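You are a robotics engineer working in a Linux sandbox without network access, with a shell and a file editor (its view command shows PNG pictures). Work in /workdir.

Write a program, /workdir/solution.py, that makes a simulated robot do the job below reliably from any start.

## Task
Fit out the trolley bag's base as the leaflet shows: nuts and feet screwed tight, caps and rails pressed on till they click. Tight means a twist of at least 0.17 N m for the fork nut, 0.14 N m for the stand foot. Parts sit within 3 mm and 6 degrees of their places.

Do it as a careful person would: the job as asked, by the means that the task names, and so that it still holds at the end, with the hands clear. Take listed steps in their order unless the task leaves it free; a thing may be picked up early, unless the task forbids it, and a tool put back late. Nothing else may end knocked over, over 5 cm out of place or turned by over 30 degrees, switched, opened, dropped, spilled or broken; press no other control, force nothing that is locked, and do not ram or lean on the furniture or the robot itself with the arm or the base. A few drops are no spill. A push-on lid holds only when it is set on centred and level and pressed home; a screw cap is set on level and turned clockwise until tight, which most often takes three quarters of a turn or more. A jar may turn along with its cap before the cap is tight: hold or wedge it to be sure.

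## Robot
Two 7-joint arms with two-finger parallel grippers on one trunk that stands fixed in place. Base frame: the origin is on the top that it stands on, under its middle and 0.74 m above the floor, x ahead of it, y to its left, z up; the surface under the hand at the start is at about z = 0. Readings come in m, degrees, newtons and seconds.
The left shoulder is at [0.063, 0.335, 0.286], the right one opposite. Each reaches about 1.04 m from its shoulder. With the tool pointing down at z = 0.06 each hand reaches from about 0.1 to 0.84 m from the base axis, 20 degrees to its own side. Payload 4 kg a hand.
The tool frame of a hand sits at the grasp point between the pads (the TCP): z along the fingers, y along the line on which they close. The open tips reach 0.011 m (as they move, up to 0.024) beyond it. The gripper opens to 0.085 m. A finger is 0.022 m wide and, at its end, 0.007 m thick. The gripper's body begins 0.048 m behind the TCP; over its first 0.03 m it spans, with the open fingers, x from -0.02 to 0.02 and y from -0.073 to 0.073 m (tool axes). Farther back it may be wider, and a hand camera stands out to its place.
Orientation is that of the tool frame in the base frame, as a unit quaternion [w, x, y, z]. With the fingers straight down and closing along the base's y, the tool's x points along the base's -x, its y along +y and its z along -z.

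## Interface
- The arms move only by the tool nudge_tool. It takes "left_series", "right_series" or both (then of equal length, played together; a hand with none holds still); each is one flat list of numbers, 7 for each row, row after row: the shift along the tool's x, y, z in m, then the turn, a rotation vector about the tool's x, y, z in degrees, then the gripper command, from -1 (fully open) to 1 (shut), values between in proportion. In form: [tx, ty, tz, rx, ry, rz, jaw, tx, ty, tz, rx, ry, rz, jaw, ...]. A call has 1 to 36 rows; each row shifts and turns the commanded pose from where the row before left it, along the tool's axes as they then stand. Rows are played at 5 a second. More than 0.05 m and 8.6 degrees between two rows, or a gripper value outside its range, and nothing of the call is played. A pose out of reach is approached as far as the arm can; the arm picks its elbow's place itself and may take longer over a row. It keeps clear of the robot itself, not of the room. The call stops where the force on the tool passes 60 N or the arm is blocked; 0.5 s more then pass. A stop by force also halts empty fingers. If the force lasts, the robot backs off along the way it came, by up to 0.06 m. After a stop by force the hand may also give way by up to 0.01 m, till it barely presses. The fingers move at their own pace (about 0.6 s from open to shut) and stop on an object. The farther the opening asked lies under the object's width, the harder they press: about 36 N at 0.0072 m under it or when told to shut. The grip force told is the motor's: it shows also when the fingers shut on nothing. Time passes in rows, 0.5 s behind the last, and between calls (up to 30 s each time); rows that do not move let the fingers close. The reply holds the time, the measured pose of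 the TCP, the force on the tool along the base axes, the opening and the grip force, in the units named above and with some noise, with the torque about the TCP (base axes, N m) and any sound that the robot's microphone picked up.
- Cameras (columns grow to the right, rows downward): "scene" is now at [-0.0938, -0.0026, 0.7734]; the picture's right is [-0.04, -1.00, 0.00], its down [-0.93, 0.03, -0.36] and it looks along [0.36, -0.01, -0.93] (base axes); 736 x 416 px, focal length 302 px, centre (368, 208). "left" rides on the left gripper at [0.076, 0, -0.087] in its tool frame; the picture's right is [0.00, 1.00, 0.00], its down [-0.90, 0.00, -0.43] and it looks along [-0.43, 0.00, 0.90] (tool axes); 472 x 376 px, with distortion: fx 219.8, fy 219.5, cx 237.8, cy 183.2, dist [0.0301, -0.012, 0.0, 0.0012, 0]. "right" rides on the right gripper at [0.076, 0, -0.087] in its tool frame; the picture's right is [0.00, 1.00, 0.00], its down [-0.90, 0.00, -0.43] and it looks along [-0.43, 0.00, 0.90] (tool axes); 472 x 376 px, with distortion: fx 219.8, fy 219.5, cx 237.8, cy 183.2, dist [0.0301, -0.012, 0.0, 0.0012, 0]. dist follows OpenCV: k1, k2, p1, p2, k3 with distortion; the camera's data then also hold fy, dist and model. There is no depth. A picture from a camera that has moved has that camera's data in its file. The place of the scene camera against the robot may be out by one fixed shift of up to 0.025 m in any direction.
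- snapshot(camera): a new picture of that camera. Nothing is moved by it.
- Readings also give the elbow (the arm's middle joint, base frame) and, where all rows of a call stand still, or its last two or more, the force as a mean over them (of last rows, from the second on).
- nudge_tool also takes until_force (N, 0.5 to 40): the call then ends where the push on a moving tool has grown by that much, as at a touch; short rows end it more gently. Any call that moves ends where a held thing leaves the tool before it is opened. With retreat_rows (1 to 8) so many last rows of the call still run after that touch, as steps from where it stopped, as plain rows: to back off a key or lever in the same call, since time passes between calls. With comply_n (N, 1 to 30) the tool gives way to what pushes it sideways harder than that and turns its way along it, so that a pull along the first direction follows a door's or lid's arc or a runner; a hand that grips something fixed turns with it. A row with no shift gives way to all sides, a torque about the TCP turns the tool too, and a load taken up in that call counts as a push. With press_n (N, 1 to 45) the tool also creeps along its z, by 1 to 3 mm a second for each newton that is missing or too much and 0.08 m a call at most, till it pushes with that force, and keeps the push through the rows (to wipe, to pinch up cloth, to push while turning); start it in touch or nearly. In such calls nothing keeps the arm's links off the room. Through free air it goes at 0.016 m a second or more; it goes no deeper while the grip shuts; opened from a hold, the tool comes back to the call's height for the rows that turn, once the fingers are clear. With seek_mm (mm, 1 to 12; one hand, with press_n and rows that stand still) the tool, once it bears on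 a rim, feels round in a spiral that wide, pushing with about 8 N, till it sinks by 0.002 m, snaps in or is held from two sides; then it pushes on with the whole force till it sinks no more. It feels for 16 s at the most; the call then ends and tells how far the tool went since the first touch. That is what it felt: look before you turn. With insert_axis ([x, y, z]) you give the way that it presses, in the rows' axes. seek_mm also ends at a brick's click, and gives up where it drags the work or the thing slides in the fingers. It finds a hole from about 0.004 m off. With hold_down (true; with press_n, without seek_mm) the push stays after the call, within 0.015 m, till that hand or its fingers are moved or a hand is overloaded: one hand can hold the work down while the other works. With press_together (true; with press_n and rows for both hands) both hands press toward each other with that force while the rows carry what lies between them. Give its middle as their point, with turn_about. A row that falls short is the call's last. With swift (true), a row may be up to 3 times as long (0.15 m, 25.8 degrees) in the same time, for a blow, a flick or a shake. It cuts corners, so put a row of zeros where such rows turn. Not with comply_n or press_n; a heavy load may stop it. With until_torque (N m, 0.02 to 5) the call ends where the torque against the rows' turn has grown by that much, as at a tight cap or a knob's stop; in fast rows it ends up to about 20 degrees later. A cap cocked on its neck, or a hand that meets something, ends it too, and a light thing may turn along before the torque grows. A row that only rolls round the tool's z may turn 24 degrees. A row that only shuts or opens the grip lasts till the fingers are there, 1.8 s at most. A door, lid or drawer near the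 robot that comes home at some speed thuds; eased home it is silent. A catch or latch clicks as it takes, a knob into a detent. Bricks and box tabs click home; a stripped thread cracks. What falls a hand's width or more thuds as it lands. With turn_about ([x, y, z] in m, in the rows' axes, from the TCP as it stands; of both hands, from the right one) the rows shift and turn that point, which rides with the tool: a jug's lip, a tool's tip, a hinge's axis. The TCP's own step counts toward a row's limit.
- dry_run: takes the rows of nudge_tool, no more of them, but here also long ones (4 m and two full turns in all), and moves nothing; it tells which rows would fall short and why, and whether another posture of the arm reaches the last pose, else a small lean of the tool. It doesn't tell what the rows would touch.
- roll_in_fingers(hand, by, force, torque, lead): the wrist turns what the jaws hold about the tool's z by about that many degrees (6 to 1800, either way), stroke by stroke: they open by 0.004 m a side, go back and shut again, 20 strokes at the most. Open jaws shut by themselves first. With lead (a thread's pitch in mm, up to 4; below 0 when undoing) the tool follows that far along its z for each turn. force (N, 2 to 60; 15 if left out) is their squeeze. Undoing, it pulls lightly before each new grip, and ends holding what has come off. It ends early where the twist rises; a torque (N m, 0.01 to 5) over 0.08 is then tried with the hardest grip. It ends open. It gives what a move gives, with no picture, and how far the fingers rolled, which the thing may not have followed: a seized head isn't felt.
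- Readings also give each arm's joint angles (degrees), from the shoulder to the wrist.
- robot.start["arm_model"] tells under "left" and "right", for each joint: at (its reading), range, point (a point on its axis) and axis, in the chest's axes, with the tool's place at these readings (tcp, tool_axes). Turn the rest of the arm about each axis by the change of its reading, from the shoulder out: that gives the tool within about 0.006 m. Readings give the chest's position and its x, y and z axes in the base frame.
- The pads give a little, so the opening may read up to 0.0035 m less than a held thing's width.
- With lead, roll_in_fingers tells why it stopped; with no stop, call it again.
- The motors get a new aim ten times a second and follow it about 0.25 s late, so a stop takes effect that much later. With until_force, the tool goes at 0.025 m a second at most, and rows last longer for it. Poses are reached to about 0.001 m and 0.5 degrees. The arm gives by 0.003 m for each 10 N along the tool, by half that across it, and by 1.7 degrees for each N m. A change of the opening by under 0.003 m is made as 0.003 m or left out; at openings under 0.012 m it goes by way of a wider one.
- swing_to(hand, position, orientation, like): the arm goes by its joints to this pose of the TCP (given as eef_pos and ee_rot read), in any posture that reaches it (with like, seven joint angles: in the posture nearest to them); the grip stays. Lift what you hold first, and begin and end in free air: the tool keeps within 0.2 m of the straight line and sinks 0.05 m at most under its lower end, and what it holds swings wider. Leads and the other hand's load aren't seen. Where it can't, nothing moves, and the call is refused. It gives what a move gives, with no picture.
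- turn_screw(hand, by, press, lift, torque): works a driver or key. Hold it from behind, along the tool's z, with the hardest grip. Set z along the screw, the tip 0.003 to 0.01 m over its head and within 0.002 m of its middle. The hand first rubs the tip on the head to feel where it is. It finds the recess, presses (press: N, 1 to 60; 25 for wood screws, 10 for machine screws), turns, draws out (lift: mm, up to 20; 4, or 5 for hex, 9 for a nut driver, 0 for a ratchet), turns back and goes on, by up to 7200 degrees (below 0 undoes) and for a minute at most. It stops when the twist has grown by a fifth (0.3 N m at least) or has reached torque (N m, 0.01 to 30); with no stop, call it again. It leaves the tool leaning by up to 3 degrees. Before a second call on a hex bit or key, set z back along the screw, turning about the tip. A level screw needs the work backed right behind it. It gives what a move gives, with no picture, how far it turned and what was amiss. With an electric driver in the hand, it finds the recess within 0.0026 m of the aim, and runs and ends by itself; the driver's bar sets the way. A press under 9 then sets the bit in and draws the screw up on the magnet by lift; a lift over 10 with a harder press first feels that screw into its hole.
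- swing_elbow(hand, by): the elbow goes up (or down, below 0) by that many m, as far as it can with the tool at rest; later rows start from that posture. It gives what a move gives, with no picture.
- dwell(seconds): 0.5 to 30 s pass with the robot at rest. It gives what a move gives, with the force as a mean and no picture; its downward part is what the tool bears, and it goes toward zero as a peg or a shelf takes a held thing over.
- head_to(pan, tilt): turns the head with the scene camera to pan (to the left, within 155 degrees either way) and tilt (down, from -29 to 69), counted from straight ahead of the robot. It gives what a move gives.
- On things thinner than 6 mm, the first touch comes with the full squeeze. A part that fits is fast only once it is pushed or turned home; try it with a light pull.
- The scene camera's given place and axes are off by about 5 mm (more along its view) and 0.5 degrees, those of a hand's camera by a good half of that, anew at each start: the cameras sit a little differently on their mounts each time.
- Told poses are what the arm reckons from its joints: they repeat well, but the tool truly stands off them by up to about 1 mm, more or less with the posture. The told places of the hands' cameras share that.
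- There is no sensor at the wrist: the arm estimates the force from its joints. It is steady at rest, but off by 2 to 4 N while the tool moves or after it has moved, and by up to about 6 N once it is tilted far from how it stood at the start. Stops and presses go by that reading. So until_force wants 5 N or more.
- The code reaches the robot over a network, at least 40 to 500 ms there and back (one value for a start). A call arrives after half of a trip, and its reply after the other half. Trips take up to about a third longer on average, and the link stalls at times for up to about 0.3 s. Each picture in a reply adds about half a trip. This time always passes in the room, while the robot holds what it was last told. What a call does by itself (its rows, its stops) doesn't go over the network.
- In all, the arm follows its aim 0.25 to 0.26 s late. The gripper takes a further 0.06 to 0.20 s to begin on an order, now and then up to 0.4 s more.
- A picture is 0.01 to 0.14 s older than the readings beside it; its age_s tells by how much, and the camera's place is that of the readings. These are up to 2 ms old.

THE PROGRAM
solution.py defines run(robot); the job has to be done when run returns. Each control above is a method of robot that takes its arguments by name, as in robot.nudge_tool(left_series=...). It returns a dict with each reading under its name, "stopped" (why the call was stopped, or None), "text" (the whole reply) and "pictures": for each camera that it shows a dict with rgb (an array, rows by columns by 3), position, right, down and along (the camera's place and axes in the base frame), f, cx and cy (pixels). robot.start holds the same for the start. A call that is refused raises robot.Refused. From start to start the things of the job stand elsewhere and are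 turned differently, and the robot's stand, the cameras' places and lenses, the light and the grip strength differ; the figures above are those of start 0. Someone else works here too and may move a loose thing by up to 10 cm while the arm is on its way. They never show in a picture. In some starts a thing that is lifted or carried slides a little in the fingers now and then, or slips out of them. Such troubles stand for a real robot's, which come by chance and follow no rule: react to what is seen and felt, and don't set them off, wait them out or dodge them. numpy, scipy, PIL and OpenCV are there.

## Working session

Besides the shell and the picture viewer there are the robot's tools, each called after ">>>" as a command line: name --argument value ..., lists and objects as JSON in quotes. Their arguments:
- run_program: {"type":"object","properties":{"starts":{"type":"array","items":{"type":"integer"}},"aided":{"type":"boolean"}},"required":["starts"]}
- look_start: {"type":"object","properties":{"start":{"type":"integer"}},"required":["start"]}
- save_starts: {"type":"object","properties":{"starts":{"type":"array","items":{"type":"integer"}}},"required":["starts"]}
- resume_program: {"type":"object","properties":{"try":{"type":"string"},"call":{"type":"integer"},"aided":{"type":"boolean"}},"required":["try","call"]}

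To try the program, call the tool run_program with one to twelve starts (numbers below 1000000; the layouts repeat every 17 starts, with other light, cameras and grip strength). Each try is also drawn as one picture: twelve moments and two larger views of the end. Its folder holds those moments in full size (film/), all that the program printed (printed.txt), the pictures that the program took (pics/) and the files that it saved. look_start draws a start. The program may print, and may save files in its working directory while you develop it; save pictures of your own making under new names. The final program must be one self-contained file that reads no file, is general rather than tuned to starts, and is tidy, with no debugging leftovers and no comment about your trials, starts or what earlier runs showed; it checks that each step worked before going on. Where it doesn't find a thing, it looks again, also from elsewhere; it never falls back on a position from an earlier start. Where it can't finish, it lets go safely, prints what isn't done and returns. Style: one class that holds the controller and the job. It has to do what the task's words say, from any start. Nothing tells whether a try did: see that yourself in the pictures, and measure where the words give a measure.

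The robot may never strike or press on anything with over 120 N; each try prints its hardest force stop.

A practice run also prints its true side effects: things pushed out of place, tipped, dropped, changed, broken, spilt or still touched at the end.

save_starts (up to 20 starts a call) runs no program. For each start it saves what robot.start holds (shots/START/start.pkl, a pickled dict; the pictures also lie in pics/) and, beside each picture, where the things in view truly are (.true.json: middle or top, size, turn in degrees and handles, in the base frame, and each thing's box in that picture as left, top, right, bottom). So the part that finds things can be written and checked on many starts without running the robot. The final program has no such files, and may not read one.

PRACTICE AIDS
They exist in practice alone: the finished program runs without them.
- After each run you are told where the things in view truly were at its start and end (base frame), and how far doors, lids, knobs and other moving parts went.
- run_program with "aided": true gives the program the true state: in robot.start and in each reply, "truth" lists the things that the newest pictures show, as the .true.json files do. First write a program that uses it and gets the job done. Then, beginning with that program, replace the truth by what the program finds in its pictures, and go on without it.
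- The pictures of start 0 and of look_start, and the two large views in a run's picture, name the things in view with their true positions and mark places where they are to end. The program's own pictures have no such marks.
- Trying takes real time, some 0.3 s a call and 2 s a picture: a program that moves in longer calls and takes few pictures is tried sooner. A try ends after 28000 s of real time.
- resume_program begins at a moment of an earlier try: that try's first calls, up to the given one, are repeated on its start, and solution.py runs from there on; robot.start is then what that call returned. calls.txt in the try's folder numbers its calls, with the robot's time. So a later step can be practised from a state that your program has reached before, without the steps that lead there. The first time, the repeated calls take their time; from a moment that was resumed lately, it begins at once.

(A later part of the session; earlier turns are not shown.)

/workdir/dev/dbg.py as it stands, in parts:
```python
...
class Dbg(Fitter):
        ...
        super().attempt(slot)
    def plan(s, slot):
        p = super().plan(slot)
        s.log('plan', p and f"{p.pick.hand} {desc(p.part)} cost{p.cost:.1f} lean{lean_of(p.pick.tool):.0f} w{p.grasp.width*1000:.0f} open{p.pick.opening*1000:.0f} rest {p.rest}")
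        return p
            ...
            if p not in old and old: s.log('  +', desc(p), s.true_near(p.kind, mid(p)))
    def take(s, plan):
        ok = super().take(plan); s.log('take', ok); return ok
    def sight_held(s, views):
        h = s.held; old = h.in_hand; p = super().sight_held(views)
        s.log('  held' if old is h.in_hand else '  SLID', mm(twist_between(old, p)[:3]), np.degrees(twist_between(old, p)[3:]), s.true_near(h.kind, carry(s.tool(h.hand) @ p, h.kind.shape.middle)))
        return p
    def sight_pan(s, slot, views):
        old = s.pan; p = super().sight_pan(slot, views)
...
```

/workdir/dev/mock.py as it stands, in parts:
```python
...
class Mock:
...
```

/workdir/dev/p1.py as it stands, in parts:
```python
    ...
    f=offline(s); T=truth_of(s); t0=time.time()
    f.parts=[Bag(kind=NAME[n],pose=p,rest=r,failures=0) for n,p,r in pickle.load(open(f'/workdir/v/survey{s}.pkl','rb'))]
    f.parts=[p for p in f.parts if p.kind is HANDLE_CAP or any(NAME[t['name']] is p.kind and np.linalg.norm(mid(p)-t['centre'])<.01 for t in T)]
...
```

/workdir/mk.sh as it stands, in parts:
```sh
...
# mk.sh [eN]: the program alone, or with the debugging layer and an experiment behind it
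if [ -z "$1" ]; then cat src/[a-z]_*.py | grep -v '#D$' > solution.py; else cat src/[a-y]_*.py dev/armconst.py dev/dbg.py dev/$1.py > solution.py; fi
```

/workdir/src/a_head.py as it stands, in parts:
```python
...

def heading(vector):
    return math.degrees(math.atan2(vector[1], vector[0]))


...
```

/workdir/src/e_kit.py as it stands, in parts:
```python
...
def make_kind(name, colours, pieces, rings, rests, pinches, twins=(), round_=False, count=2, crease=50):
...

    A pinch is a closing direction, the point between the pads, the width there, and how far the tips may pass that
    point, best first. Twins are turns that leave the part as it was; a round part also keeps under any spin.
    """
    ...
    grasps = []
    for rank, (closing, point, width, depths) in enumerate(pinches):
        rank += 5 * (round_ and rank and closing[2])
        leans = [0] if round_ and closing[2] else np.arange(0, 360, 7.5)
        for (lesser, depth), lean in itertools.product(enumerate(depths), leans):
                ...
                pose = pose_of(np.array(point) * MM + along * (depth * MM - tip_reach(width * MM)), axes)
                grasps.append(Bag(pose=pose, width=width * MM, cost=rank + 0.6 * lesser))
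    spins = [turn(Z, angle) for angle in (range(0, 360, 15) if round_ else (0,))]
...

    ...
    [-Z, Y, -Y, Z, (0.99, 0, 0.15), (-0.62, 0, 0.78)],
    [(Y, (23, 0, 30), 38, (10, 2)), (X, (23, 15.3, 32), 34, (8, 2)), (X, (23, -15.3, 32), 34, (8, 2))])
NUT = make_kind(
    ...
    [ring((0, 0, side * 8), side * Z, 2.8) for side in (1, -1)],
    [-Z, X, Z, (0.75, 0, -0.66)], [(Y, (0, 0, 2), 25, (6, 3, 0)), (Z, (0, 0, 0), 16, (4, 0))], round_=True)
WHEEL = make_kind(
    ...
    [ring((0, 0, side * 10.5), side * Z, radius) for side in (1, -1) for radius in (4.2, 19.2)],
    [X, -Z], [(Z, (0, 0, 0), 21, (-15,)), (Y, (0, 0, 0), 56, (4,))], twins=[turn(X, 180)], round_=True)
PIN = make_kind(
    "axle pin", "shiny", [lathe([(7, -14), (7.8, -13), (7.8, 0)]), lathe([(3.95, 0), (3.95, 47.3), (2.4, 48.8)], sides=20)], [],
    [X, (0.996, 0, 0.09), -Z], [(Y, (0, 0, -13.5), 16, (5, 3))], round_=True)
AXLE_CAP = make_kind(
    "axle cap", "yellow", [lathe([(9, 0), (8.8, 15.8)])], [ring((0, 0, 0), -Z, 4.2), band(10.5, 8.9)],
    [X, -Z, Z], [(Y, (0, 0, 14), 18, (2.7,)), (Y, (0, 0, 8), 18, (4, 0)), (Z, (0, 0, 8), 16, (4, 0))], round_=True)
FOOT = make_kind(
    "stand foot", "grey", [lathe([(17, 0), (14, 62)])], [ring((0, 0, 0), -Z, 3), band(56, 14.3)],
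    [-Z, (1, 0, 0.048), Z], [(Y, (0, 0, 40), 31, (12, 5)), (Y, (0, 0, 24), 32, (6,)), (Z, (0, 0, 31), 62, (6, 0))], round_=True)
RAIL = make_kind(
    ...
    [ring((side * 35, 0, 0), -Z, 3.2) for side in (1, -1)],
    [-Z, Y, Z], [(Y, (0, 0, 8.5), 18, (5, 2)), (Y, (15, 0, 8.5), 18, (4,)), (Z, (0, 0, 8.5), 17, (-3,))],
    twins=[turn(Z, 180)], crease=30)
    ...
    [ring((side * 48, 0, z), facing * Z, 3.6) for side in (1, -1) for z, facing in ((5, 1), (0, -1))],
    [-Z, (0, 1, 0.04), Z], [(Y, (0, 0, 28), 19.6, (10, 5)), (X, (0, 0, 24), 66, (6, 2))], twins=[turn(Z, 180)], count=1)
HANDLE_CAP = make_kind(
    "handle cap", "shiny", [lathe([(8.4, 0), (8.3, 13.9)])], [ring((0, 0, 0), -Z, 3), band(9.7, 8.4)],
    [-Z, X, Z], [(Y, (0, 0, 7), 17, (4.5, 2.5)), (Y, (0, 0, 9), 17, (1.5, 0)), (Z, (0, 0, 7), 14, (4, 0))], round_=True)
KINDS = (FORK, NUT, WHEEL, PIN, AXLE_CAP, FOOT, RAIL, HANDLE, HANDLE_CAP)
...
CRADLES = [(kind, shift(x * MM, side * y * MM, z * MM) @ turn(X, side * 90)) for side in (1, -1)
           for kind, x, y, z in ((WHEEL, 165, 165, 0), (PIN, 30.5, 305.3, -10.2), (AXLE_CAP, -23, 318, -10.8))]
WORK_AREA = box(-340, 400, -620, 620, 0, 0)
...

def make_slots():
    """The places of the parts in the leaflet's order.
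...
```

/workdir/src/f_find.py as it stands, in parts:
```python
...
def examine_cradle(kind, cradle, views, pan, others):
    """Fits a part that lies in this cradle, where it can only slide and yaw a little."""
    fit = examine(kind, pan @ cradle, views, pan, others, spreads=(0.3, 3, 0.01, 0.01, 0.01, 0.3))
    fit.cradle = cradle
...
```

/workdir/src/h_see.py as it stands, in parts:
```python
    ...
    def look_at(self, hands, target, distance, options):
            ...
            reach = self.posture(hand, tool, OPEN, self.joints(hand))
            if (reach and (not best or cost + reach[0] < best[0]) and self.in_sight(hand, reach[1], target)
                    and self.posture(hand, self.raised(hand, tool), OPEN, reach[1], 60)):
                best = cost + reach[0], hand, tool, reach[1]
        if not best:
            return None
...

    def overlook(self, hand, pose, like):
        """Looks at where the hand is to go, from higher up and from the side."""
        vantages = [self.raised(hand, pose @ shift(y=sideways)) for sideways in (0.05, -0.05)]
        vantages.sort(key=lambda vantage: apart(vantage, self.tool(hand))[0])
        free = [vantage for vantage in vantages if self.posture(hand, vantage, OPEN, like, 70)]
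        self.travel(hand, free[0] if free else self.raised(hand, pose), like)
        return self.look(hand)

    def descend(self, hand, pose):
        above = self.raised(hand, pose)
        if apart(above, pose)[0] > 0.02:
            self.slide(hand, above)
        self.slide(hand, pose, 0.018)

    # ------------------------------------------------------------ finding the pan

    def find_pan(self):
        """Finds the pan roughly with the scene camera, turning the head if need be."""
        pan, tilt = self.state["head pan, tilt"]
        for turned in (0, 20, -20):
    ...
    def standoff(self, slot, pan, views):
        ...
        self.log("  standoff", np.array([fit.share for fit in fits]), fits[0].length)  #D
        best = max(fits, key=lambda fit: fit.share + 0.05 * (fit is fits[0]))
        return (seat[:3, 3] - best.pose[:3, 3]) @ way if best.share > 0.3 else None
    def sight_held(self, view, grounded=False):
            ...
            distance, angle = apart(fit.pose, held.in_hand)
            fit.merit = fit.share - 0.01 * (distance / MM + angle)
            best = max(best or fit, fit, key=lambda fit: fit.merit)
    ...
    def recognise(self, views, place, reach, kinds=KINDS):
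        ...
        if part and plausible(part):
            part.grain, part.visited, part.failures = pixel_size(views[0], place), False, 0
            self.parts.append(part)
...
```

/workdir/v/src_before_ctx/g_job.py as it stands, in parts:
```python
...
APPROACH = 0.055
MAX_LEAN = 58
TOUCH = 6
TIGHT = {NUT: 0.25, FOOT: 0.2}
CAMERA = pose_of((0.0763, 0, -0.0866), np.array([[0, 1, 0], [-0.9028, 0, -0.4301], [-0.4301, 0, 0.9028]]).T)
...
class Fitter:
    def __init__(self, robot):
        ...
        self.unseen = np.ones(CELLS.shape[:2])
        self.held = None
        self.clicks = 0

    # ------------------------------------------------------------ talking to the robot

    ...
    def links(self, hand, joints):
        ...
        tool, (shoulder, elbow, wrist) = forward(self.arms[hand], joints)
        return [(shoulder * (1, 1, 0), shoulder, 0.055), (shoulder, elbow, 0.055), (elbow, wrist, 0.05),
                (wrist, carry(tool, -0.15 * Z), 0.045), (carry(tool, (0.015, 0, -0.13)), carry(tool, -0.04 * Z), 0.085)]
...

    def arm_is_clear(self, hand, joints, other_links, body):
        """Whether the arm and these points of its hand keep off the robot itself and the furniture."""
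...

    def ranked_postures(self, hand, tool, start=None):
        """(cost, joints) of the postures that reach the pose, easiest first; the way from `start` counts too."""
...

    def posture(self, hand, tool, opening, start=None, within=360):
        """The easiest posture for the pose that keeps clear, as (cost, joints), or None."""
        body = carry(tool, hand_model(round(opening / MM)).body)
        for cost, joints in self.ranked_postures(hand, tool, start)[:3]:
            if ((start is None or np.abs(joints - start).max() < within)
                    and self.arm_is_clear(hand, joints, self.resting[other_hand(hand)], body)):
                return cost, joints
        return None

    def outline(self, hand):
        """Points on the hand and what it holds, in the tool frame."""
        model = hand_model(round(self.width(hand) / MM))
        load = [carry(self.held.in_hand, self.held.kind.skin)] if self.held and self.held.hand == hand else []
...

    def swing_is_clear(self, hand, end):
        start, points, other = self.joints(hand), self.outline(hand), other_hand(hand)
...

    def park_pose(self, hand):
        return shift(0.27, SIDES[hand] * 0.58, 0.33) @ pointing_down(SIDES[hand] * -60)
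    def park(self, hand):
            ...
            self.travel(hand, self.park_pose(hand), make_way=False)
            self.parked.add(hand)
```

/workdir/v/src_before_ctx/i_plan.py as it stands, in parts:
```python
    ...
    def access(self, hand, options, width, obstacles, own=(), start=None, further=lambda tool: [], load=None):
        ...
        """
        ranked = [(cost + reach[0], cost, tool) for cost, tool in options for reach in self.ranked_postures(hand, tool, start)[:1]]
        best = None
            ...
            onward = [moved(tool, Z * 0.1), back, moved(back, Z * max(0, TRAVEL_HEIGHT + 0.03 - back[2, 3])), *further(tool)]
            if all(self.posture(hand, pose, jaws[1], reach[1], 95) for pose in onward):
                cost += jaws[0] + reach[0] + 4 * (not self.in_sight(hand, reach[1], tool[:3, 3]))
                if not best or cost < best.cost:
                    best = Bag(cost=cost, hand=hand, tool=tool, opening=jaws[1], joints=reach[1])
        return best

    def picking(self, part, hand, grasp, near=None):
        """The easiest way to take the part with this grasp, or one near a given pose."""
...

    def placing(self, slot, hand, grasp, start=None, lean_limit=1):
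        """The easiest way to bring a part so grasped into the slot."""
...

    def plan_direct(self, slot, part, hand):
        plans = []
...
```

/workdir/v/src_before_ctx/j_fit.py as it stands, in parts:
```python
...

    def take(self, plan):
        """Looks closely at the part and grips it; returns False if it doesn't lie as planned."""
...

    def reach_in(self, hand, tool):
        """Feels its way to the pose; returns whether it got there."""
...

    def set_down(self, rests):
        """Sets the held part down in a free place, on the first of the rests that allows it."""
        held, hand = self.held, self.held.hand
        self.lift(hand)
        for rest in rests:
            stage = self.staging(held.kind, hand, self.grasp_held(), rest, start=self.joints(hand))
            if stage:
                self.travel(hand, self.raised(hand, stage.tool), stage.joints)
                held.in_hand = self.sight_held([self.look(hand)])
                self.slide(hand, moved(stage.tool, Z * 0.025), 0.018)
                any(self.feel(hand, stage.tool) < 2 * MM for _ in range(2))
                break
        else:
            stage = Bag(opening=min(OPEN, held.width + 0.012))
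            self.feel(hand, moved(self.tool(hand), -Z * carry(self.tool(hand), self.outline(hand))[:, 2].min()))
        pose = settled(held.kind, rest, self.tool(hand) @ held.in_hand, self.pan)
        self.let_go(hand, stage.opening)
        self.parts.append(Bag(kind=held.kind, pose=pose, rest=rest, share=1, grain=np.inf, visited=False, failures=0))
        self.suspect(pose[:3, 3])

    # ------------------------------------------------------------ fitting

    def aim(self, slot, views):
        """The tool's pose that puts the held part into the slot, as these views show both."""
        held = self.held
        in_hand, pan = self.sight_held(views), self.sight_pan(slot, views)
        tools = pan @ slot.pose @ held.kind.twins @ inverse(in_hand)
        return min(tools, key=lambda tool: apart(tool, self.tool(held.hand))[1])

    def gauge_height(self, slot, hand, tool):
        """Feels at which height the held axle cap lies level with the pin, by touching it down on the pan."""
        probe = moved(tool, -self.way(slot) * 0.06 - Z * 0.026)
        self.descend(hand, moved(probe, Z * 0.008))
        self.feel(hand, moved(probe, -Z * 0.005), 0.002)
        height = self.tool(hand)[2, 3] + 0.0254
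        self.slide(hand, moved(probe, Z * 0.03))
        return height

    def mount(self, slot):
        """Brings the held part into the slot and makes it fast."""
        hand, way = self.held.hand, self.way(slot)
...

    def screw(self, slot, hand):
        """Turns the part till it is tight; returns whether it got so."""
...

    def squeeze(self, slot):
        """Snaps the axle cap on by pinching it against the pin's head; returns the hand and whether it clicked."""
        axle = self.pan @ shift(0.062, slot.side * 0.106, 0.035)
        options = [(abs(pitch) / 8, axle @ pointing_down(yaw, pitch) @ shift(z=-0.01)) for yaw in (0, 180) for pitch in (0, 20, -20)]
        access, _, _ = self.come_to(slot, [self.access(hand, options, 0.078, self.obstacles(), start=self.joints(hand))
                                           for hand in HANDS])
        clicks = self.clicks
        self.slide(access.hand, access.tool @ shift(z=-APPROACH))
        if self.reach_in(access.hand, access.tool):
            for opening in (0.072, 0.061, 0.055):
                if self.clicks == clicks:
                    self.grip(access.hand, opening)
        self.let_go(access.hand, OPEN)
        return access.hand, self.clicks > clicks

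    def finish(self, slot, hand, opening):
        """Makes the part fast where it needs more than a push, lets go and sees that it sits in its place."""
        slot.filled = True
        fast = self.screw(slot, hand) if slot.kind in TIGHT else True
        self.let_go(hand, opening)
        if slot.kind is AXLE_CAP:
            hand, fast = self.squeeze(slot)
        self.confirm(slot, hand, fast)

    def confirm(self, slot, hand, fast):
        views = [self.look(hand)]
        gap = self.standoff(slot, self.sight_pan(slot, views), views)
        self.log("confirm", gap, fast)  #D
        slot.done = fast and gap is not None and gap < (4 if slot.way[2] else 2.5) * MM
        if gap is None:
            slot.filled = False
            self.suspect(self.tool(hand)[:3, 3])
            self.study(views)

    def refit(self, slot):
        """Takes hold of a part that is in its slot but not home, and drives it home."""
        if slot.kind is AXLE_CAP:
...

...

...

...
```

```bash
cd /workdir && python3 - <<'E'
from ed import *
import re
sub('e', "(PIN, 30.5, 305.3, -10.2), (AXLE_CAP, -23, 318, -10.8)", "(PIN, 30.5, 305, -10.2), (AXLE_CAP, -23, 318, -11)",
 "    for rank, (closing, point, width, depths) in enumerate(pinches):\n        rank += 5 * (round_ and rank and closing[2])\n",
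 "    for cost, closing, point, width, depths in pinches:\n",
 "cost=rank + 0.6 * lesser", "cost=cost + 0.6 * lesser",
 """    A pinch is a closing direction, the point between the pads, the width there, and how far the tips may pass that
    point, best first.""", """    A pinch is a cost, a closing direction, the point between the pads, the width there, and how far the tips may pass
    that point, best first.""",
 "[(Y, (23, 0, 30), 38, (10, 2)), (X, (23, 15.3, 32), 34, (8, 2)), (X, (23, -15.3, 32), 34, (8, 2))]",
 "[(0, Y, (23, 0, 30), 38, (10, 2)), (1, X, (23, 15.3, 32), 34, (8, 2)), (1, X, (23, -15.3, 32), 34, (8, 2))]",
 "[(Y, (0, 0, 2), 25, (6, 3, 0)), (Z, (0, 0, 0), 16, (4, 0))]", "[(0, Y, (0, 0, 2), 25, (6, 3, 0)), (5, Z, (0, 0, 0), 16, (4, 0))]",
 "[(Z, (0, 0, 0), 21, (-15,)), (Y, (0, 0, 0), 56, (4,))]", "[(0, Z, (0, 0, 0), 21, (-15,)), (1, Y, (0, 0, 0), 56, (4,))]",
 "[(Y, (0, 0, -13.5), 16, (5, 3))]", "[(0, Y, (0, 0, -13.5), 16, (5, 3)), (5, Y, (0, 0, 12), 8, (3, 1)), (6, Z, (0, 0, 17.4), 63, (3,))]",
 "[(Y, (0, 0, 14), 18, (2.7,)), (Y, (0, 0, 8), 18, (4, 0)), (Z, (0, 0, 8), 16, (4, 0))]",
 "[(0, Y, (0, 0, 14), 18, (2.7,)), (1, Y, (0, 0, 8), 18, (4, 0)), (5, Z, (0, 0, 8), 16, (4, 0))]",
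 "[(Y, (0, 0, 40), 31, (12, 5)), (Y, (0, 0, 24), 32, (6,)), (Z, (0, 0, 31), 62, (6, 0))]",
 "[(0, Y, (0, 0, 40), 31, (12, 5)), (1, Y, (0, 0, 24), 32, (6,)), (5, Z, (0, 0, 31), 62, (6, 0))]",
 "[(Y, (0, 0, 8.5), 18, (5, 2)), (Y, (15, 0, 8.5), 18, (4,)), (Z, (0, 0, 8.5), 17, (-3,))]",
 "[(0, Y, (0, 0, 8.5), 18, (5, 2)), (1, Y, (15, 0, 8.5), 18, (4,)), (2, Z, (0, 0, 8.5), 17, (-3,))]",
 "[(Y, (0, 0, 28), 19.6, (10, 5)), (X, (0, 0, 24), 66, (6, 2))]", "[(0, Y, (0, 0, 28), 19.6, (10, 5)), (1, X, (0, 0, 24), 66, (6, 2))]",
 "[(Y, (0, 0, 7), 17, (4.5, 2.5)), (Y, (0, 0, 9), 17, (1.5, 0)), (Z, (0, 0, 7), 14, (4, 0))]",
 "[(0, Y, (0, 0, 7), 17, (4.5, 2.5)), (1, Y, (0, 0, 9), 17, (1.5, 0)), (5, Z, (0, 0, 7), 14, (4, 0))]")
sub('e', ", (5, Y, (0, 0, 12), 8, (3, 1)), (6, Z, (0, 0, 17.4), 63, (3,))]", ", (5, Z, (0, 0, 17.4), 63, (3,))]")
sub('f', "spreads=(0.3, 3, 0.01, 0.01, 0.01, 0.3)", "spreads=(0.3, 0.3, 0.01, 0.01, 0.01, 0.05)")

# ---------------- self-collision as a gap
between('g', "    def arm_is_clear(", "    def ranked_postures(", '''    def arm_gap(self, hand, joints, other_links, body):
        """How much nearer the arm and these points of its hand might come to the robot itself or the furniture."""
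        def furniture(points, least):
            return 1 if self.pan is None else gap_to(BACKDROP, self.pan, points, least + ROOMY) - least

        own = self.links(hand, joints)
        gaps = [along_segment(a, b, body).min() - radius - 0.009 for a, b, radius in MAST + other_links + own[:2]]
        gaps.append(furniture(body, 0.015))
        for index, (start, end, thickness) in enumerate(own[1:4]):
            spine, others = np.linspace(start, end, 8), MAST + other_links + own[:1] * (index == 2)
            gaps += [spine[:, 2].min() - thickness - (0.06 if index == 2 else TRAVEL_HEIGHT), furniture(spine, 0.07)]
            gaps += [along_segment(a, b, spine).min() - radius - thickness - 0.009 for a, b, radius in others]
        return min(gaps)

''')
between('g', "    def posture(self", "    def outline(", '''    def posture(self, hand, tool, opening, start=None, within=360):
        """The easiest posture for the pose that keeps clear, or None."""
        model = hand_model(round(opening / MM))
        body = carry(tool, np.vstack([model.body, model.fingers[::8]]))
        for cost, joints in self.ranked_postures(hand, tool, start)[:3]:
            if start is None or np.abs(joints - start).max() < within:
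                gap = self.arm_gap(hand, joints, self.resting[other_hand(hand)], body)
                if gap > 0:
                    return Bag(cost=cost, joints=joints, cramped=max(0, 1 - gap / ROOMY))
        return None

''')
between('g', "    def swing_is_clear(", "    def park_pose(", '''    def swing_is_clear(self, hand, start, end):
        """Whether the arm can turn its joints from start to end, where it may be as cramped as it is at either."""
        points, other = self.outline(hand), other_hand(hand)
        other_links, obstacles = self.links(other, self.joints(other)), self.obstacles()

        def cloud(joints):
            return carry(forward(self.arms[hand], joints)[0], points)

        least = min(0, *(self.arm_gap(hand, joints, other_links, cloud(joints)) for joints in (start, end))) - 0.005
        for joints in np.linspace(start, end, 2 + int(np.abs(end - start).max() / 5))[1:]:
            body = cloud(joints)
            if (body[:, 2].min() < 0.09 or not self.has_room(body, obstacles, 0.015)
                    or self.arm_gap(hand, joints, other_links, body) < max(least, -0.015)):
                return False
        return True

    def swings(self, hand, start, goal, like=None):
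        """Yields the postures at the pose to which the way is clear, of those like the given one."""
        for _, joints in self.ranked_postures(hand, goal, start if like is None else like)[:5]:
            if (like is None or np.abs(joints - like).max() < 100) and self.swing_is_clear(hand, start, joints):
                yield joints

    def swing(self, hand, goal, like=None):
        """Swings to the pose if there is a clear way; returns whether it got there."""
        for joints in self.swings(hand, self.joints(hand), goal, like):
            self.parked.discard(hand)
            held = self.held
            try:
                self.call("swing_to", hand=hand, position=goal[:3, 3].tolist(), like=joints.tolist(),
                          orientation=np.roll(Rotation.from_matrix(goal[:3, :3]).as_quat(), 1).tolist())
            except Stuck:
                if held is not self.held:
                    raise
                continue
            self.note_aim(hand, goal)
            return self.is_at(hand, goal)
        return False

    def is_at(self, hand, pose, within=0.004):
        return apart(self.tool(hand), pose)[0] < within

    def lift(self, hand, height=TRAVEL_HEIGHT):
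        """Raises the hand; where the arm is too cramped for that, it first draws back along the fingers."""
        for _ in range(2):
            lifted = self.raised(hand, self.aims[hand], height)
            if self.is_at(hand, lifted) or not self.ranked_postures(hand, lifted):
                return
            self.slide(hand, lifted)
            if not self.is_at(hand, lifted, 0.015):
                self.slide(hand, self.aims[hand] @ shift(z=-APPROACH))

    def travel(self, hand, goal, like=None, make_way=True):
        """Lifts the hand clear, takes it over and lets it down to the pose."""
        if make_way:
            self.park(other_hand(hand))
        for height in TRAVEL_HEIGHT + np.array([0, 0.05, 0.12]):
            self.lift(hand, height)
            if self.swing(hand, self.raised(hand, goal, height), like):
                break
        else:
            self.detour(hand, goal, like)
        if not self.is_at(hand, goal):
            self.slide(hand, goal)

    def detour(self, hand, goal, like):
        """Swings to above the pose by way of a stop in the open."""
        ends = [self.raised(hand, goal, TRAVEL_HEIGHT + more) for more in (0, 0.05)]
        for (x, y), yaw, end in itertools.product(((0.42, 0.3), (0.35, 0.05), (0.4, -0.2)), (180, 90, -90), ends):
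            stop = shift(x, SIDES[hand] * y, 0.3) @ pointing_down(yaw)
            for joints in self.swings(hand, self.joints(hand), stop):
                if (next(self.swings(hand, joints, end, like), None) is not None
                        and self.swing(hand, stop, joints) and self.swing(hand, end, like)):
                    return
        raise Stuck(f"the {hand} hand finds no clear way")

''')
sub('g', "(shoulder, elbow, 0.055)", "(shoulder, elbow, 0.062)",
 "MAX_LEAN = 58\n", "MAX_LEAN = 58\nROOMY = 0.015\n",
 "            self.parked.add(hand)\n", "            self.parked.add(hand)\n            self.resting[hand] = self.links(hand, self.joints(hand))\n",
 "        self.held = None\n        self.clicks = 0\n", "        self.held = None\n        self.clicks = 0\n        self.failures = []\n")

# ---------------- planning
sub('i',
 """        ranked = [(cost + reach[0], cost, tool) for cost, tool in options for reach""",
 """        options = [(cost + 2 * sum(alike(tool, failed) for failed in self.failures), tool) for cost, tool in options]
        ranked = [(cost + reach[0], cost, tool) for cost, tool in options for reach""",
 """            if all(self.posture(hand, pose, jaws[1], reach[1], 95) for pose in onward):
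                cost += jaws[0] + reach[0] + 4 * (not self.in_sight(hand, reach[1], tool[:3, 3]))
                if not best or cost < best.cost:
                    best = Bag(cost=cost, hand=hand, tool=tool, opening=jaws[1], joints=reach[1])
""", """            reaches = list(itertools.takewhile(bool, (self.posture(hand, pose, jaws[1], reach.joints, 95) for pose in onward)))
            if len(reaches) == len(onward):
                cost += jaws[0] + reach.cost + 6 * max(other.cramped for other in (reach, *reaches))
                cost += 4 * (not self.in_sight(hand, reach.joints, tool[:3, 3]))
                if not best or cost < best.cost:
                    best = Bag(cost=cost, hand=hand, tool=tool, opening=jaws[1], joints=reach.joints)
""")
between('i', "    def picking(", "    def placing(", '''    def pick_poses(self, part, grasp, near):
        """(cost, tool pose) for taking the part with this grasp; given an earlier pick, only those near it."""
        tools = part.pose @ part.kind.twins @ grasp.pose
        return [(grasp.cost + lean / 12, tool) for lean, tool in zip(lean_of(tools), tools)
                if lean <= MAX_LEAN and (near is None or alike(tool, near.tool))]

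    def picking(self, part, hand, grasp, options):
        """The easiest of the options for taking the part."""
        return self.access(hand, options, grasp.width, self.obstacles(part), [(part.kind.shape, part.pose)], self.joints(hand))

''')
between('i', "    def plan_direct(", None, '''    def plan_direct(self, slot, part, hand, near):
        plans = []
        for grasp in part.kind.grasps:
            if (all(grasp.cost + 3 < plan.cost for plan in plans) and (options := self.pick_poses(part, grasp, near))
                    and (place := self.placing(slot, hand, grasp)) and (pick := self.picking(part, hand, grasp, options))):
                plans.append(Bag(cost=pick.cost + place.cost, part=part, grasp=grasp, pick=pick, rest=None))
        return plans

    def plan_staged(self, part, hand, rest, near):
        ranked = []
        for grasp in part.kind.grasps:
            options = self.pick_poses(part, grasp, near)
            if options and (costs := [cost for cost, _ in self.stands(part.kind, grasp, rest)]):
                ranked.append((min(costs) + min(cost for cost, _ in options), grasp, options))
        plans = []
        for least, grasp, options in sorted(ranked, key=lambda entry: entry[0]):
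            if (sum(plan.cost < least + 8 for plan in plans) < 2 and len(plans) < 6
                    and (pick := self.picking(part, hand, grasp, options))
                    and (stage := self.staging(part.kind, hand, grasp, rest, part))):
                plans.append(Bag(cost=pick.cost + stage.cost, part=part, grasp=grasp, pick=pick, rest=rest))
        return plans

    def plan(self, slot, earlier=None):
        """How to take a part for the slot: straight there if possible, else to set it down more handily first.

        An earlier plan is only touched up: the hand keeps near where it was to go.
        """
        kind, near = slot.kind, earlier and earlier.pick
        pairs = list(itertools.product([part for part in self.parts if part.kind is kind], [near.hand] if near else HANDS))
        plans = [plan for part, hand in pairs for plan in self.plan_direct(slot, part, hand, near)]
        for rest in kind.rests if not earlier else [] if earlier.rest is None else [earlier.rest]:
            plans = plans or [plan for part, hand in pairs for plan in self.plan_staged(part, hand, rest, near)]
        return min(plans, default=None,
                   key=lambda plan: plan.cost + 2 * (other_hand(plan.pick.hand) not in self.parked) + 8 * (plan.part.share < 0.5))
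''')
sub('a', "def heading(vector):", '''def alike(a, b):
    distance, angle = apart(a, b)
    return distance < 0.025 and angle < 25


def heading(vector):''')
sub('h',
 """            if (reach and (not best or cost + reach[0] < best[0]) and self.in_sight(hand, reach[1], target)
                    and self.posture(hand, self.raised(hand, tool), OPEN, reach[1], 60)):
                best = cost + reach[0], hand, tool, reach[1]
""", """            cost += reach.cost + 6 * reach.cramped if reach else np.inf
            if (cost < (best[0] if best else np.inf) and self.in_sight(hand, reach.joints, target)
                    and self.posture(hand, self.raised(hand, tool), OPEN, reach.joints, 60)):
                best = cost, hand, tool, reach.joints
""",
 "part.grain, part.visited, part.failures = pixel_size(views[0], place), False, 0", "part.grain, part.visited = pixel_size(views[0], place), False",
 "fit.share + 0.05 * (fit is fits[0])", "fit.share + 0.15 * (fit is fits[0])",
 "fit.merit = fit.share - 0.01 * (distance / MM + angle)", "fit.merit = fit.share - 0.018 * (distance / MM + angle)")
between('h', "    def overlook(", "    # ------------------------------------------------------------ finding the pan", '''    def overlook(self, hand, pose, like):
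        """Looks at where the hand is to go, from higher up and, if there is room, from farther back and from the side."""
        vantages = [self.raised(hand, pose @ shift(y=sideways, z=-APPROACH)) for sideways in (0.05, -0.05)]
        vantages.sort(key=lambda vantage: apart(vantage, self.tool(hand))[0])
        vantages.append(self.raised(hand, pose @ shift(z=-APPROACH)))
        roomy = [vantage for vantage in vantages if (reach := self.posture(hand, vantage, OPEN, like, 70)) and reach.cramped < 0.5]
        self.travel(hand, roomy[0] if roomy else self.raised(hand, pose), like)
        return self.look(hand)

    def descend(self, hand, pose):
        """Moves over the pose and down to it."""
        above = self.raised(hand, pose)
        if apart(above, pose)[0] > 0.02:
            self.slide(hand, above)
        self.slide(hand, pose, 0.018)
        if not self.is_at(hand, pose, 0.01):
            raise Stuck(f"the {hand} hand doesn't get down to its work")

''')
E
grep -n "overlook(" src/*.py
```

```text
src/h_see.py:49:    def overlook(self, hand, pose, like):
src/j_fit.py:9:        views = [self.overlook(hand, near @ shift(z=-APPROACH), plan.pick.joints)]
src/j_fit.py:90:        views = [self.overlook(hand, self.before(slot, place.tool), place.joints)]
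src/j_fit.py:151:        views = [self.overlook(hand, access.tool @ shift(z=-2 * APPROACH), access.joints)]
```

```bash
cd /workdir && python3 - <<'E'
from ed import *
sub('h', "from higher up and, if there is room, from farther back and from the side.", "from higher up and, if there is room, from the side.",
 "pose @ shift(y=sideways, z=-APPROACH)", "pose @ shift(y=sideways)",
 "        vantages.append(self.raised(hand, pose @ shift(z=-APPROACH)))\n", "")
between('j', "    def take(self", "    def reach_in(", '''    def take(self, slot, plan):
        """Looks closely at the part and grips it; returns the plan as it then stands, or None if that came to nothing."""
        hand, near, wide = plan.pick.hand, plan.pick.tool @ shift(z=-APPROACH), max(0.05, plan.pick.opening)
        self.failures.append(plan.pick.tool)
        self.lift(hand)
        self.grip(hand, wide if self.hand_has_room(near, wide, self.obstacles(), 0.005) else plan.pick.opening)
        views = [self.overlook(hand, near, plan.pick.joints)]
        self.study(views)
        if plan.part not in self.parts or not self.hand_has_room(near, self.jaws[hand], self.obstacles(), MM):
            return None
        self.descend(hand, near)
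        self.study(views + [self.look(hand)], closely=True)
        plan = self.plan(slot, plan)
        if not plan:
            return None
        self.slide(hand, plan.pick.tool @ shift(z=-APPROACH), opening=plan.pick.opening)
        if self.reach_in(hand, plan.pick.tool):
            missed = (inverse(self.aims[hand]) @ plan.pick.tool)[:3, 3] * (1, 0, 1)
            self.grip(hand, 0)
            if -0.0045 < self.width(hand) - plan.grasp.width < 0.003:
                self.parts.remove(plan.part)
                self.held = Bag(kind=slot.kind, hand=hand, width=plan.grasp.width, in_hand=pose_of(missed) @ inverse(plan.grasp.pose))
                self.lift(hand)
                self.failures.pop()
                return plan
        plan.part.grain = np.inf
        self.let_go(hand, plan.pick.opening)
        return None

''')
between('j', "    def set_down(", "    def screw(", '''    def set_down(self, rests):
        """Sets the held part down in a free place, on the first of the rests that allows it."""
        held, hand = self.held, self.held.hand
        self.lift(hand)
        for rest in rests:
            stage = self.staging(held.kind, hand, self.grasp_held(), rest, start=self.joints(hand))
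            if stage:
                self.travel(hand, self.raised(hand, stage.tool), stage.joints)
                self.sight_held(self.look(hand))
                self.descend(hand, moved(stage.tool, Z * 0.025))
                any(self.feel(hand, stage.tool) < 2 * MM for _ in range(2))
                return self.leave(rest, stage.opening)
        raise Stuck(f"there is no room to set down the {held.kind.name}")

    def leave(self, rest, opening):
        """Lets go of the held part where it is."""
        held = self.held
        pose = settled(held.kind, rest, self.tool(held.hand) @ held.in_hand, self.pan)
        self.parts.append(Bag(kind=held.kind, pose=pose, rest=rest, cradle=None, share=1, grain=np.inf, visited=False))
        self.suspect(pose[:3, 3])
        self.let_go(held.hand, opening)

    # ------------------------------------------------------------ fitting

    def aim(self, slot, views):
        """The tool's pose that puts the held part into the slot, as these views show the slot."""
        held, pan = self.held, self.sight_pan(slot, views)
        tools = (levelled(pan) if slot.way[2] == 0 else pan) @ slot.pose @ held.kind.twins @ inverse(held.in_hand)
        return min(tools, key=lambda tool: apart(tool, self.tool(held.hand))[1])

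    def gauge(self, tool):
        """Touches the held part down on the pan, with the tool turned so, to learn just how it lies between the fingers."""
        held, hand = self.held, self.held.hand
        load = carry(held.in_hand, held.kind.skin)
        for place in sorted(carry(self.pan, GAUGE_PLACES), key=lambda place: np.linalg.norm(place - tool[:3, 3])):
            probe = pose_of(place - Z * (load @ tool[2, :3]).min(), tool[:3, :3])
            if (self.has_room(carry(probe, self.outline(hand)), self.things() + [(STUDS, self.pan)], 0.004)
                    and self.posture(hand, probe, held.width, self.joints(hand), 60)):
                break
        else:
            return
        self.descend(hand, moved(probe, Z * 0.01))
        if self.feel(hand, moved(probe, -Z * 0.005), 0.002) > MM:
            for _ in range(2):
                pose = self.tool(hand) @ held.in_hand
                sunk = PAN_TOP - carry(pose, held.kind.shape.corners)[:, 2].min()
                held.in_hand = inverse(self.tool(hand)) @ moved(pose, Z * sunk)
                if not _:
                    self.sight_held(self.look(hand), grounded=True)
        self.lift(hand)

    def mount(self, slot):
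        """Brings the held part into the slot and makes it fast."""
        hand, way, level = self.held.hand, self.way(slot), slot.way[2] == 0
        place = self.placing(slot, hand, self.grasp_held(), self.joints(hand), lean_limit=3)
        if not place:
            raise Stuck(f"the {slot.kind.name} can't be brought to its place as it is held")
        self.failures.append(place.tool)
        views = [self.overlook(hand, self.before(slot, place.tool), place.joints)]
        self.sight_held(views[0])
        for _ in range(5):
            goal = self.aim(slot, views)
            if level:
                self.lift(hand)
                self.gauge(goal)
                goal = self.aim(slot, views)
            if level or len(views) == 1:
                self.descend(hand, moved(self.before(slot, goal), -way * 0.003))
            views[1:] = [self.look(hand)]
            if not level:
                self.sight_held(views[1])
            goal = self.aim(slot, views)
            self.log("aim", goal[:3, 3] * 1000)  #D
            goal = moved(goal, RETRIES[slot.misses % len(RETRIES)] @ [np.cross(goal[:3, 1], way), goal[:3, 1]])
            self.slide(hand, self.before(slot, goal), 0.01)
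            if self.drive_home(slot, hand, goal, views):
                self.failures.pop()
                return self.finish(slot, hand, place.opening)
            slot.misses += slot.kind is not AXLE_CAP
            self.slide(hand, self.before(slot, goal), 0.01)
            if slot.kind is AXLE_CAP:
                self.push_pin_back(slot, hand, goal)
        raise Stuck(f"the {slot.kind.name} doesn't go into its place")

    def drive_home(self, slot, hand, goal, views):
        """Pushes the held part in along its way; returns whether it has caught on."""
        clicks = self.clicks
        short = self.feel(hand, moved(goal, self.way(slot) * 0.002), 0.003) - 0.002
        self.log("short", short)  #D
        if short > slot.caught:
            return False
        if slot.kind in (RAIL, HANDLE_CAP):
            for force in (13, 19, 27):
                if self.clicks == clicks:
                    self.press(hand, force)
            return self.clicks > clicks
        if slot.kind is AXLE_CAP:
            pin = slot.hosts[0]
            pushed_out = self.standoff(pin, self.sight_pan(pin, views), [self.look(hand)])
            self.log("pushed", pushed_out)  #D
            pin.done = pushed_out is not None and pushed_out < 0.0058
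            return pin.done
        return True

    def push_pin_back(self, slot, hand, goal):
        """Pushes the axle pin, which the held cap has driven out, home again with the cap's back."""
        outside = moved(goal, self.way(slot) * 0.098)
        if not (self.has_room(carry(outside, self.outline(hand)), self.obstacles(), 0.004)
                and self.posture(hand, outside, self.held.width, self.joints(hand), 60)):
            raise Stuck("the axle cap has driven the pin out")
        self.lift(hand)
        self.descend(hand, outside)
        self.feel(hand, moved(goal, self.way(slot) * 0.065), 0.004)
        self.slide(hand, outside)
        slot.hosts[0].done = True

''')
sub('j', "self.overlook(hand, access.tool @ shift(z=-2 * APPROACH), access.joints)", "self.overlook(hand, access.tool @ shift(z=-APPROACH), access.joints)")
between('j', "    def squeeze(", "    def refit(", '''    def squeeze(self, slot):
        """Snaps the axle cap on by pinching it against the pin's head; the opening tells whether it is on."""
        axle = self.pan @ shift(0.062, slot.side * 0.106, 0.035)
        options = [(abs(pitch) / 8, axle @ pointing_down(yaw, pitch) @ shift(z=-0.01)) for yaw in (0, 180) for pitch in (0, 20, -20)]
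        access, _, _ = self.come_to(slot, [self.access(hand, options, 0.078, self.obstacles(), start=self.joints(hand))
                                           for hand in HANDS])
        hand, clicks = access.hand, self.clicks
        self.slide(hand, access.tool @ shift(z=-APPROACH))
        if self.reach_in(hand, access.tool):
            for opening in (0.072, 0.061, 0.055):
                if self.clicks == clicks:
                    self.grip(hand, opening)
        span = self.width(hand)
        slot.done = self.clicks > clicks or abs(span - 0.0688) < 0.001
        self.log("confirm", span, slot.done)  #D
        self.let_go(hand, OPEN)
        if span < 0.066:
            self.miss(slot, [self.look(hand)])

    def finish(self, slot, hand, opening):
        """Makes the part fast where it needs more than a push, lets go and sees that it sits in its place."""
        slot.filled = True
        fast = self.screw(slot, hand) if slot.kind in TIGHT else True
        self.let_go(hand, opening)
        if slot.kind is AXLE_CAP:
            self.squeeze(slot)
        else:
            self.confirm(slot, hand, fast)

    def confirm(self, slot, hand, fast):
        views = [self.look(hand)]
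        gap = self.standoff(slot, self.sight_pan(slot, views), views)
        self.log("confirm", gap, fast)  #D
        slot.done = fast and gap is not None and gap < 0.004
        if gap is None:
            self.miss(slot, views)

    def miss(self, slot, views):
        """Notes that the slot's part isn't in it after all, and looks for it."""
        slot.filled = slot.done = False
        self.suspect(carry(self.pan, slot.pose[:3, 3]))
        self.study(views)

''')
sub('j', "            return self.confirm(slot, *self.squeeze(slot))", "            return self.squeeze(slot)",
 "            return self.confirm(slot, hand, False)", "            return self.miss(slot, views)",
 """        if self.take(plan):
            self.mount(slot) if plan.rest is None else self.set_down([plan.rest])
""", """        plan = self.take(slot, plan)
        if plan and plan.rest is None:
            self.mount(slot)
        elif plan:
            self.set_down([plan.rest])
""",
 """                self.set_down(self.held.kind.rests)
        for hand in HANDS:
""", """                self.set_down(self.held.kind.rests)
        with contextlib.suppress(Stuck):
            if held := self.held:
                tool = self.tool(held.hand)
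                self.feel(held.hand, moved(tool, -Z * carry(tool, self.outline(held.hand))[:, 2].min()))
                self.leave(held.kind.rests[0], min(OPEN, held.width + 0.012))
        for hand in HANDS:
""", "slot.tries < 12", "slot.tries < 20")
sub('e', "def make_slots():", "GAUGE_PLACES = np.array([(33, y, 0) for y in (-35, 0, 35)] + [(-25, y, 0) for y in (-15, 15)]) * MM\n\n\ndef make_slots():")
s=open('src/e_kit.py').read().replace("* MM\n\n\nGAUGE_PLACES","* MM\nGAUGE_PLACES"); open('src/e_kit.py','w').write(s)
sub('dev/dbg.py',
 "    def plan(s, slot):\n        p = super().plan(slot)\n        s.log('plan', ", "    def plan(s, slot, earlier=None):\n        p = super().plan(slot, earlier)\n        s.log('again' if earlier else 'plan', ",
 "    def take(s, plan):\n        ok = super().take(plan); s.log('take', ok); return ok", "    def take(s, slot, plan):\n        ok = super().take(slot, plan); s.log('take', bool(ok)); return ok",
 """    def sight_held(s, views):
        h = s.held; old = h.in_hand; p = super().sight_held(views)
        s.log('  held' if old is h.in_hand else '  SLID', """, """    def sight_held(s, view, grounded=False):
        h = s.held; old = h.in_hand; super().sight_held(view, grounded); p = h.in_hand
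        s.log('  held' if apart(old, p)[0] < .002 and apart(old, p)[1] < 2.5 else '  SLID', """,
 "carry(s.tool(h.hand) @ p, h.kind.shape.middle)))\n        return p\n", "carry(s.tool(h.hand) @ p, h.kind.shape.middle)))\n")
E
./mk.sh full && python3 -c "import solution" && cat dev/t2.py | head -30; ls v/survey*.pkl | wc -l
```

```text
import sys,os; sys.path[:0]=['/workdir','/workdir/dev']
import solution as S, mock
os.makedirs('/tmp/mk',exist_ok=True); os.chdir('/tmp/mk')
S.run(mock.Mock(S,int(sys.argv[1])))
12
```

```bash
cd /workdir && export OMP_NUM_THREADS=1 OPENBLAS_NUM_THREADS=1; sed -i 's/failures=0/share=1/g' dev/p1.py; ls v/survey*.pkl; cat dev/v1.py | head -30
```

```text
v/survey10.pkl
v/survey11.pkl
v/survey12.pkl
v/survey13.pkl
v/survey15.pkl
v/survey16.pkl
v/survey2.pkl
v/survey3.pkl
v/survey4.pkl
v/survey5.pkl
v/survey6.pkl
v/survey8.pkl
exec(open('/workdir/dev/vis.py').read())
import time
cv2.setNumThreads(1)
STARTS=[2,3,4,5,6,8,10,11,12,13,15,16]
NAME={k.name:k for k in KINDS}; NAME['trolley wheel']=WHEEL
cal=pickle.load(open('/workdir/v/cal.pkl','rb'))
class Off(Fitter):
    def log(s,*a): pass
    def call(s,control,**a):
        p=s.next; s.state.update(p['readings']); return {'pictures':{a['camera']:p}}
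def offline(st):
    f=Off(Bag(start=pickle.load(open(f'/workdir/shots/{st}/start.pkl','rb')))); f.st=st
    f.pan=levelled((cal[st,'left'][0]+cal[st,'right'][0])/2)
    for h in HANDS: f.mounts[h]=cal[st,h][1]
    return f
def has(s,n): return os.path.exists(f'/workdir/runs/014_start{s}/snap_{n}.pkl')
def hand_of(p): return min(HANDS,key=lambda h:np.linalg.norm(np.array(p['readings'][h+'_eef_pos'])-p['position']))
def getview(f,n):
    p=f.next=pickle.load(open(f'/workdir/runs/014_start{f.st}/snap_{n}.pkl','rb'))
    v=f.look('scene' if n=='scene' else hand_of(p)); v.rgb=p['rgb']
    if n=='scene':
        v.matter=redness(v); fx=(f.pan,stiffness([.01]*6)); c=stiffness([15,15,15,.5,.5,.5])
        refine(PAN,f.pan,[v],(16,8,4,2),fx,camera=c); v.matter=None
        refine(make_shape(PAN.pieces+BOARD.pieces,spacing=5),f.pan,[v],(4,2,2),fx,camera=c); read_colours(v,f.pan)
    return v
def mview(v):
    a=(255*(v.rgb/255)**.7); a[v.blind>0]=a[v.blind>0]*.5+(0,0,90); m=(v.matter*(v.blind==0))[...,None]*.6
    return (a*(1-m)+m*(255,0,255)).astype(np.uint8)
def parts_of(s):
    out=[]
```

```bash
cd /workdir && export OMP_NUM_THREADS=1 OPENBLAS_NUM_THREADS=1; (timeout 550 python3 dev/p1.py 2 3 4 5 6 8 > /tmp/pa.txt 2>&1 &  timeout 550 python3 dev/p1.py 10 11 12 13 15 16 > /tmp/pb.txt 2>&1; wait); cat /tmp/pa.txt /tmp/pb.txt | python3 -c "
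import sys,re
for l in sys.stdin:
    p=l.strip().split(' | ')
    print(p[0][:8], ' | '.join(x for x in p if 'STAGE' in x or '!!' in x or x=='sq' or (m:=re.search(r' c(\d+)',x)) and int(m[1])>9) if len(p)>1 else l)"
```

```text
2 22s fo nutL:r c7 l15 m16 STAGE[-85. 215. -20.] l15 tip0 8.6s | nutR:r c6 l15 m16 STAGE[  20. -215.  -20.] l15 tip0 1.3s | capR:r c4 l15 m16 STAGE[185. -70. -19.] l0 tip0 0.8s | footR:l c12 l33 m16 STAGE[185. -70.   3.] l58 tip2 1.1s | capR:r c11 l30 m16 STAGE[  20. -215.  -21.] l30 tip0 3.0s
3 18s fo nutR:l c3 l8 m16 STAGE[150.   0. -20.] l8 tip0 1.1s | footR:l c11 l48 m16 STAGE[150.   0.   3.] l45 tip0 1.3s | railL:l c16 l7 m16 STAGE[ 130. -350.  -12.] l45 tip45 3.9s | railR:l c15 l4 m16 STAGE[ -85. -215.  -12.] l45 tip45 2.8s | capR:l c8 l30 m16 STAGE[150.  -0. -21.] l30 tip0 2.9s
4 33s fo nutL:l c5 l0 m16 STAGE[  20. -215.  -20.] l0 tip0 6.7s | nutR:l c9 l29 m16 STAGE[150.  -0. -20.] l30 tip0 3.1s | footL:l c1 l1 m16 STAGE[  20. -215.    3.] l0 tip0 3.6s | footL:l c0 l0 m16 STAGE[  20. -215.    3.] l0 tip0 3.7s | footL:l c0 l0 m16 STAGE[  20. -215.    3.] l0 tip0 4.0s | capL:r c4 l15 m16 STAGE[185.  70. -21.] l15 tip0 4.2s
5 27s fo nutL:r c11 l30 m16 STAGE[  20. -215.  -20.] l30 tip0 9.2s | nutR:r c14 l12 m16 STAGE[-20.   0.  10.] l52 tip16 3.8s | capR:l c5 l7 m16 STAGE[ 130. -250.  -21.] l8 tip0 4.5s
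6 12s fo nutL:l c3 l8 m16 STAGE[ 20. 215. -20.] l8 tip0 3.3s | nutR:l c19 l30 m12 STAGE[-20.   0.  11.] l52 tip38 2.8s | capR:l c5 l8 m16 STAGE[ 130. -250.  -21.] l7 tip0 1.2s
8 20s fo nutR:l c10 l30 m16 STAGE[-20.   0.   8.] l30 tip0 4.5s | footR:l c12 l35 m16 STAGE[-20.   0.  15.] l35 tip0 2.3s | footR:r c13 l40 m16 STAGE[185.  70.   3.] l52 tip0 1.4s | capL:l c11 l0 m16/16 0.5s | capR:l c15 l48 m16 STAGE[ 130. -350.  -20.] l52 tip8 1.9s
10 24s f !!axle cap-1:NONE [] | !!grab handle1:NONE [array([ 0.469, -0.376,  0.025])] | capL:l c9 l23 m16 STAGE[ 130. -250.  -21.] l23 tip0 8.0s | !!handle cap-1:NONE [array([0.159, 0.285, 0.008])]
11 48s f nutL:r c6 l15 m16 STAGE[185.  70. -20.] l15 tip0 4.3s | nutR:r c8 l31 m16 STAGE[  20. -215.  -20.] l30 tip0 2.7s | capR:l c6 l15 m16 STAGE[185.  70. -19.] l0 tip0 0.9s | footL:l c1 l1 m16 STAGE[  20. -215.    3.] l0 tip0 6.0s | footR:l c7 l30 m16 STAGE[62. -0. 31.] l30 tip0 4.7s | railR:r c17 l25 m16 STAGE[185.  70.  -4.] l45 tip45 5.7s | railR:l c17 l8 m16 STAGE[185.  70. -12.] l45 tip45 4.1s | capR:r c14 l15 m16 STAGE[185.  70. -17.] l52 tip23 2.5s | capR:r c16 l21 m12 STAGE[185.  70. -19.] l52 tip23 8.3s
12 21s f nutR:l c11 l30 m16 STAGE[62.  0.  8.] l30 tip0 3.7s | footL:l c1 l0 m16 STAGE[  20. -215.    3.] l0 tip0 1.8s | footR:r c5 l16 m16 STAGE[185.  70.   3.] l15 tip0 1.8s | capR:r c8 l30 m16 STAGE[  20. -215.  -21.] l30 tip0 4.5s
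13 21s f nutR:r c7 l15 m16 STAGE[150.   0. -20.] l15 tip0 1.3s | footR:r c7 l15 m16 STAGE[-85. 215.   3.] l15 tip0 5.9s | railR:l c15 l8 m16 STAGE[130. 250. -12.] l45 tip45 3.5s | capR:r c9 l22 m16 STAGE[  20. -215.  -21.] l23 tip0 2.0s
15 23s f nutR:l c8 l30 m16 STAGE[-20.  -0.   8.] l30 tip0 4.4s | footL:l c1 l1 m16 STAGE[  20. -215.    3.] l0 tip0 3.6s | footR:r c2 l8 m16 STAGE[185.  70.   3.] l8 tip0 3.8s | capR:l c13 l38 m16 STAGE[ 130. -250.  -21.] l52 tip1 2.8s
16 46s f !!fork nut1:NONE [array([ 0.108, -0.267,  0.012])] | !!fork nut-1:NONE [array([ 0.108, -0.267,  0.012])] | capR:l c6 l15 m16 STAGE[185.  70. -19.] l0 tip0 1.0s | handleL:l c9 l30 m16 STAGE[ 130. -250.  -11.] l30 tip0 2.3s | capL:l c14 l30 m16 STAGE[ 130. -250.  -21.] l30 tip0 15.2s | capR:l c18 l29 m16 STAGE[-20.   0.  10.] l45 tip30 6.0s
```

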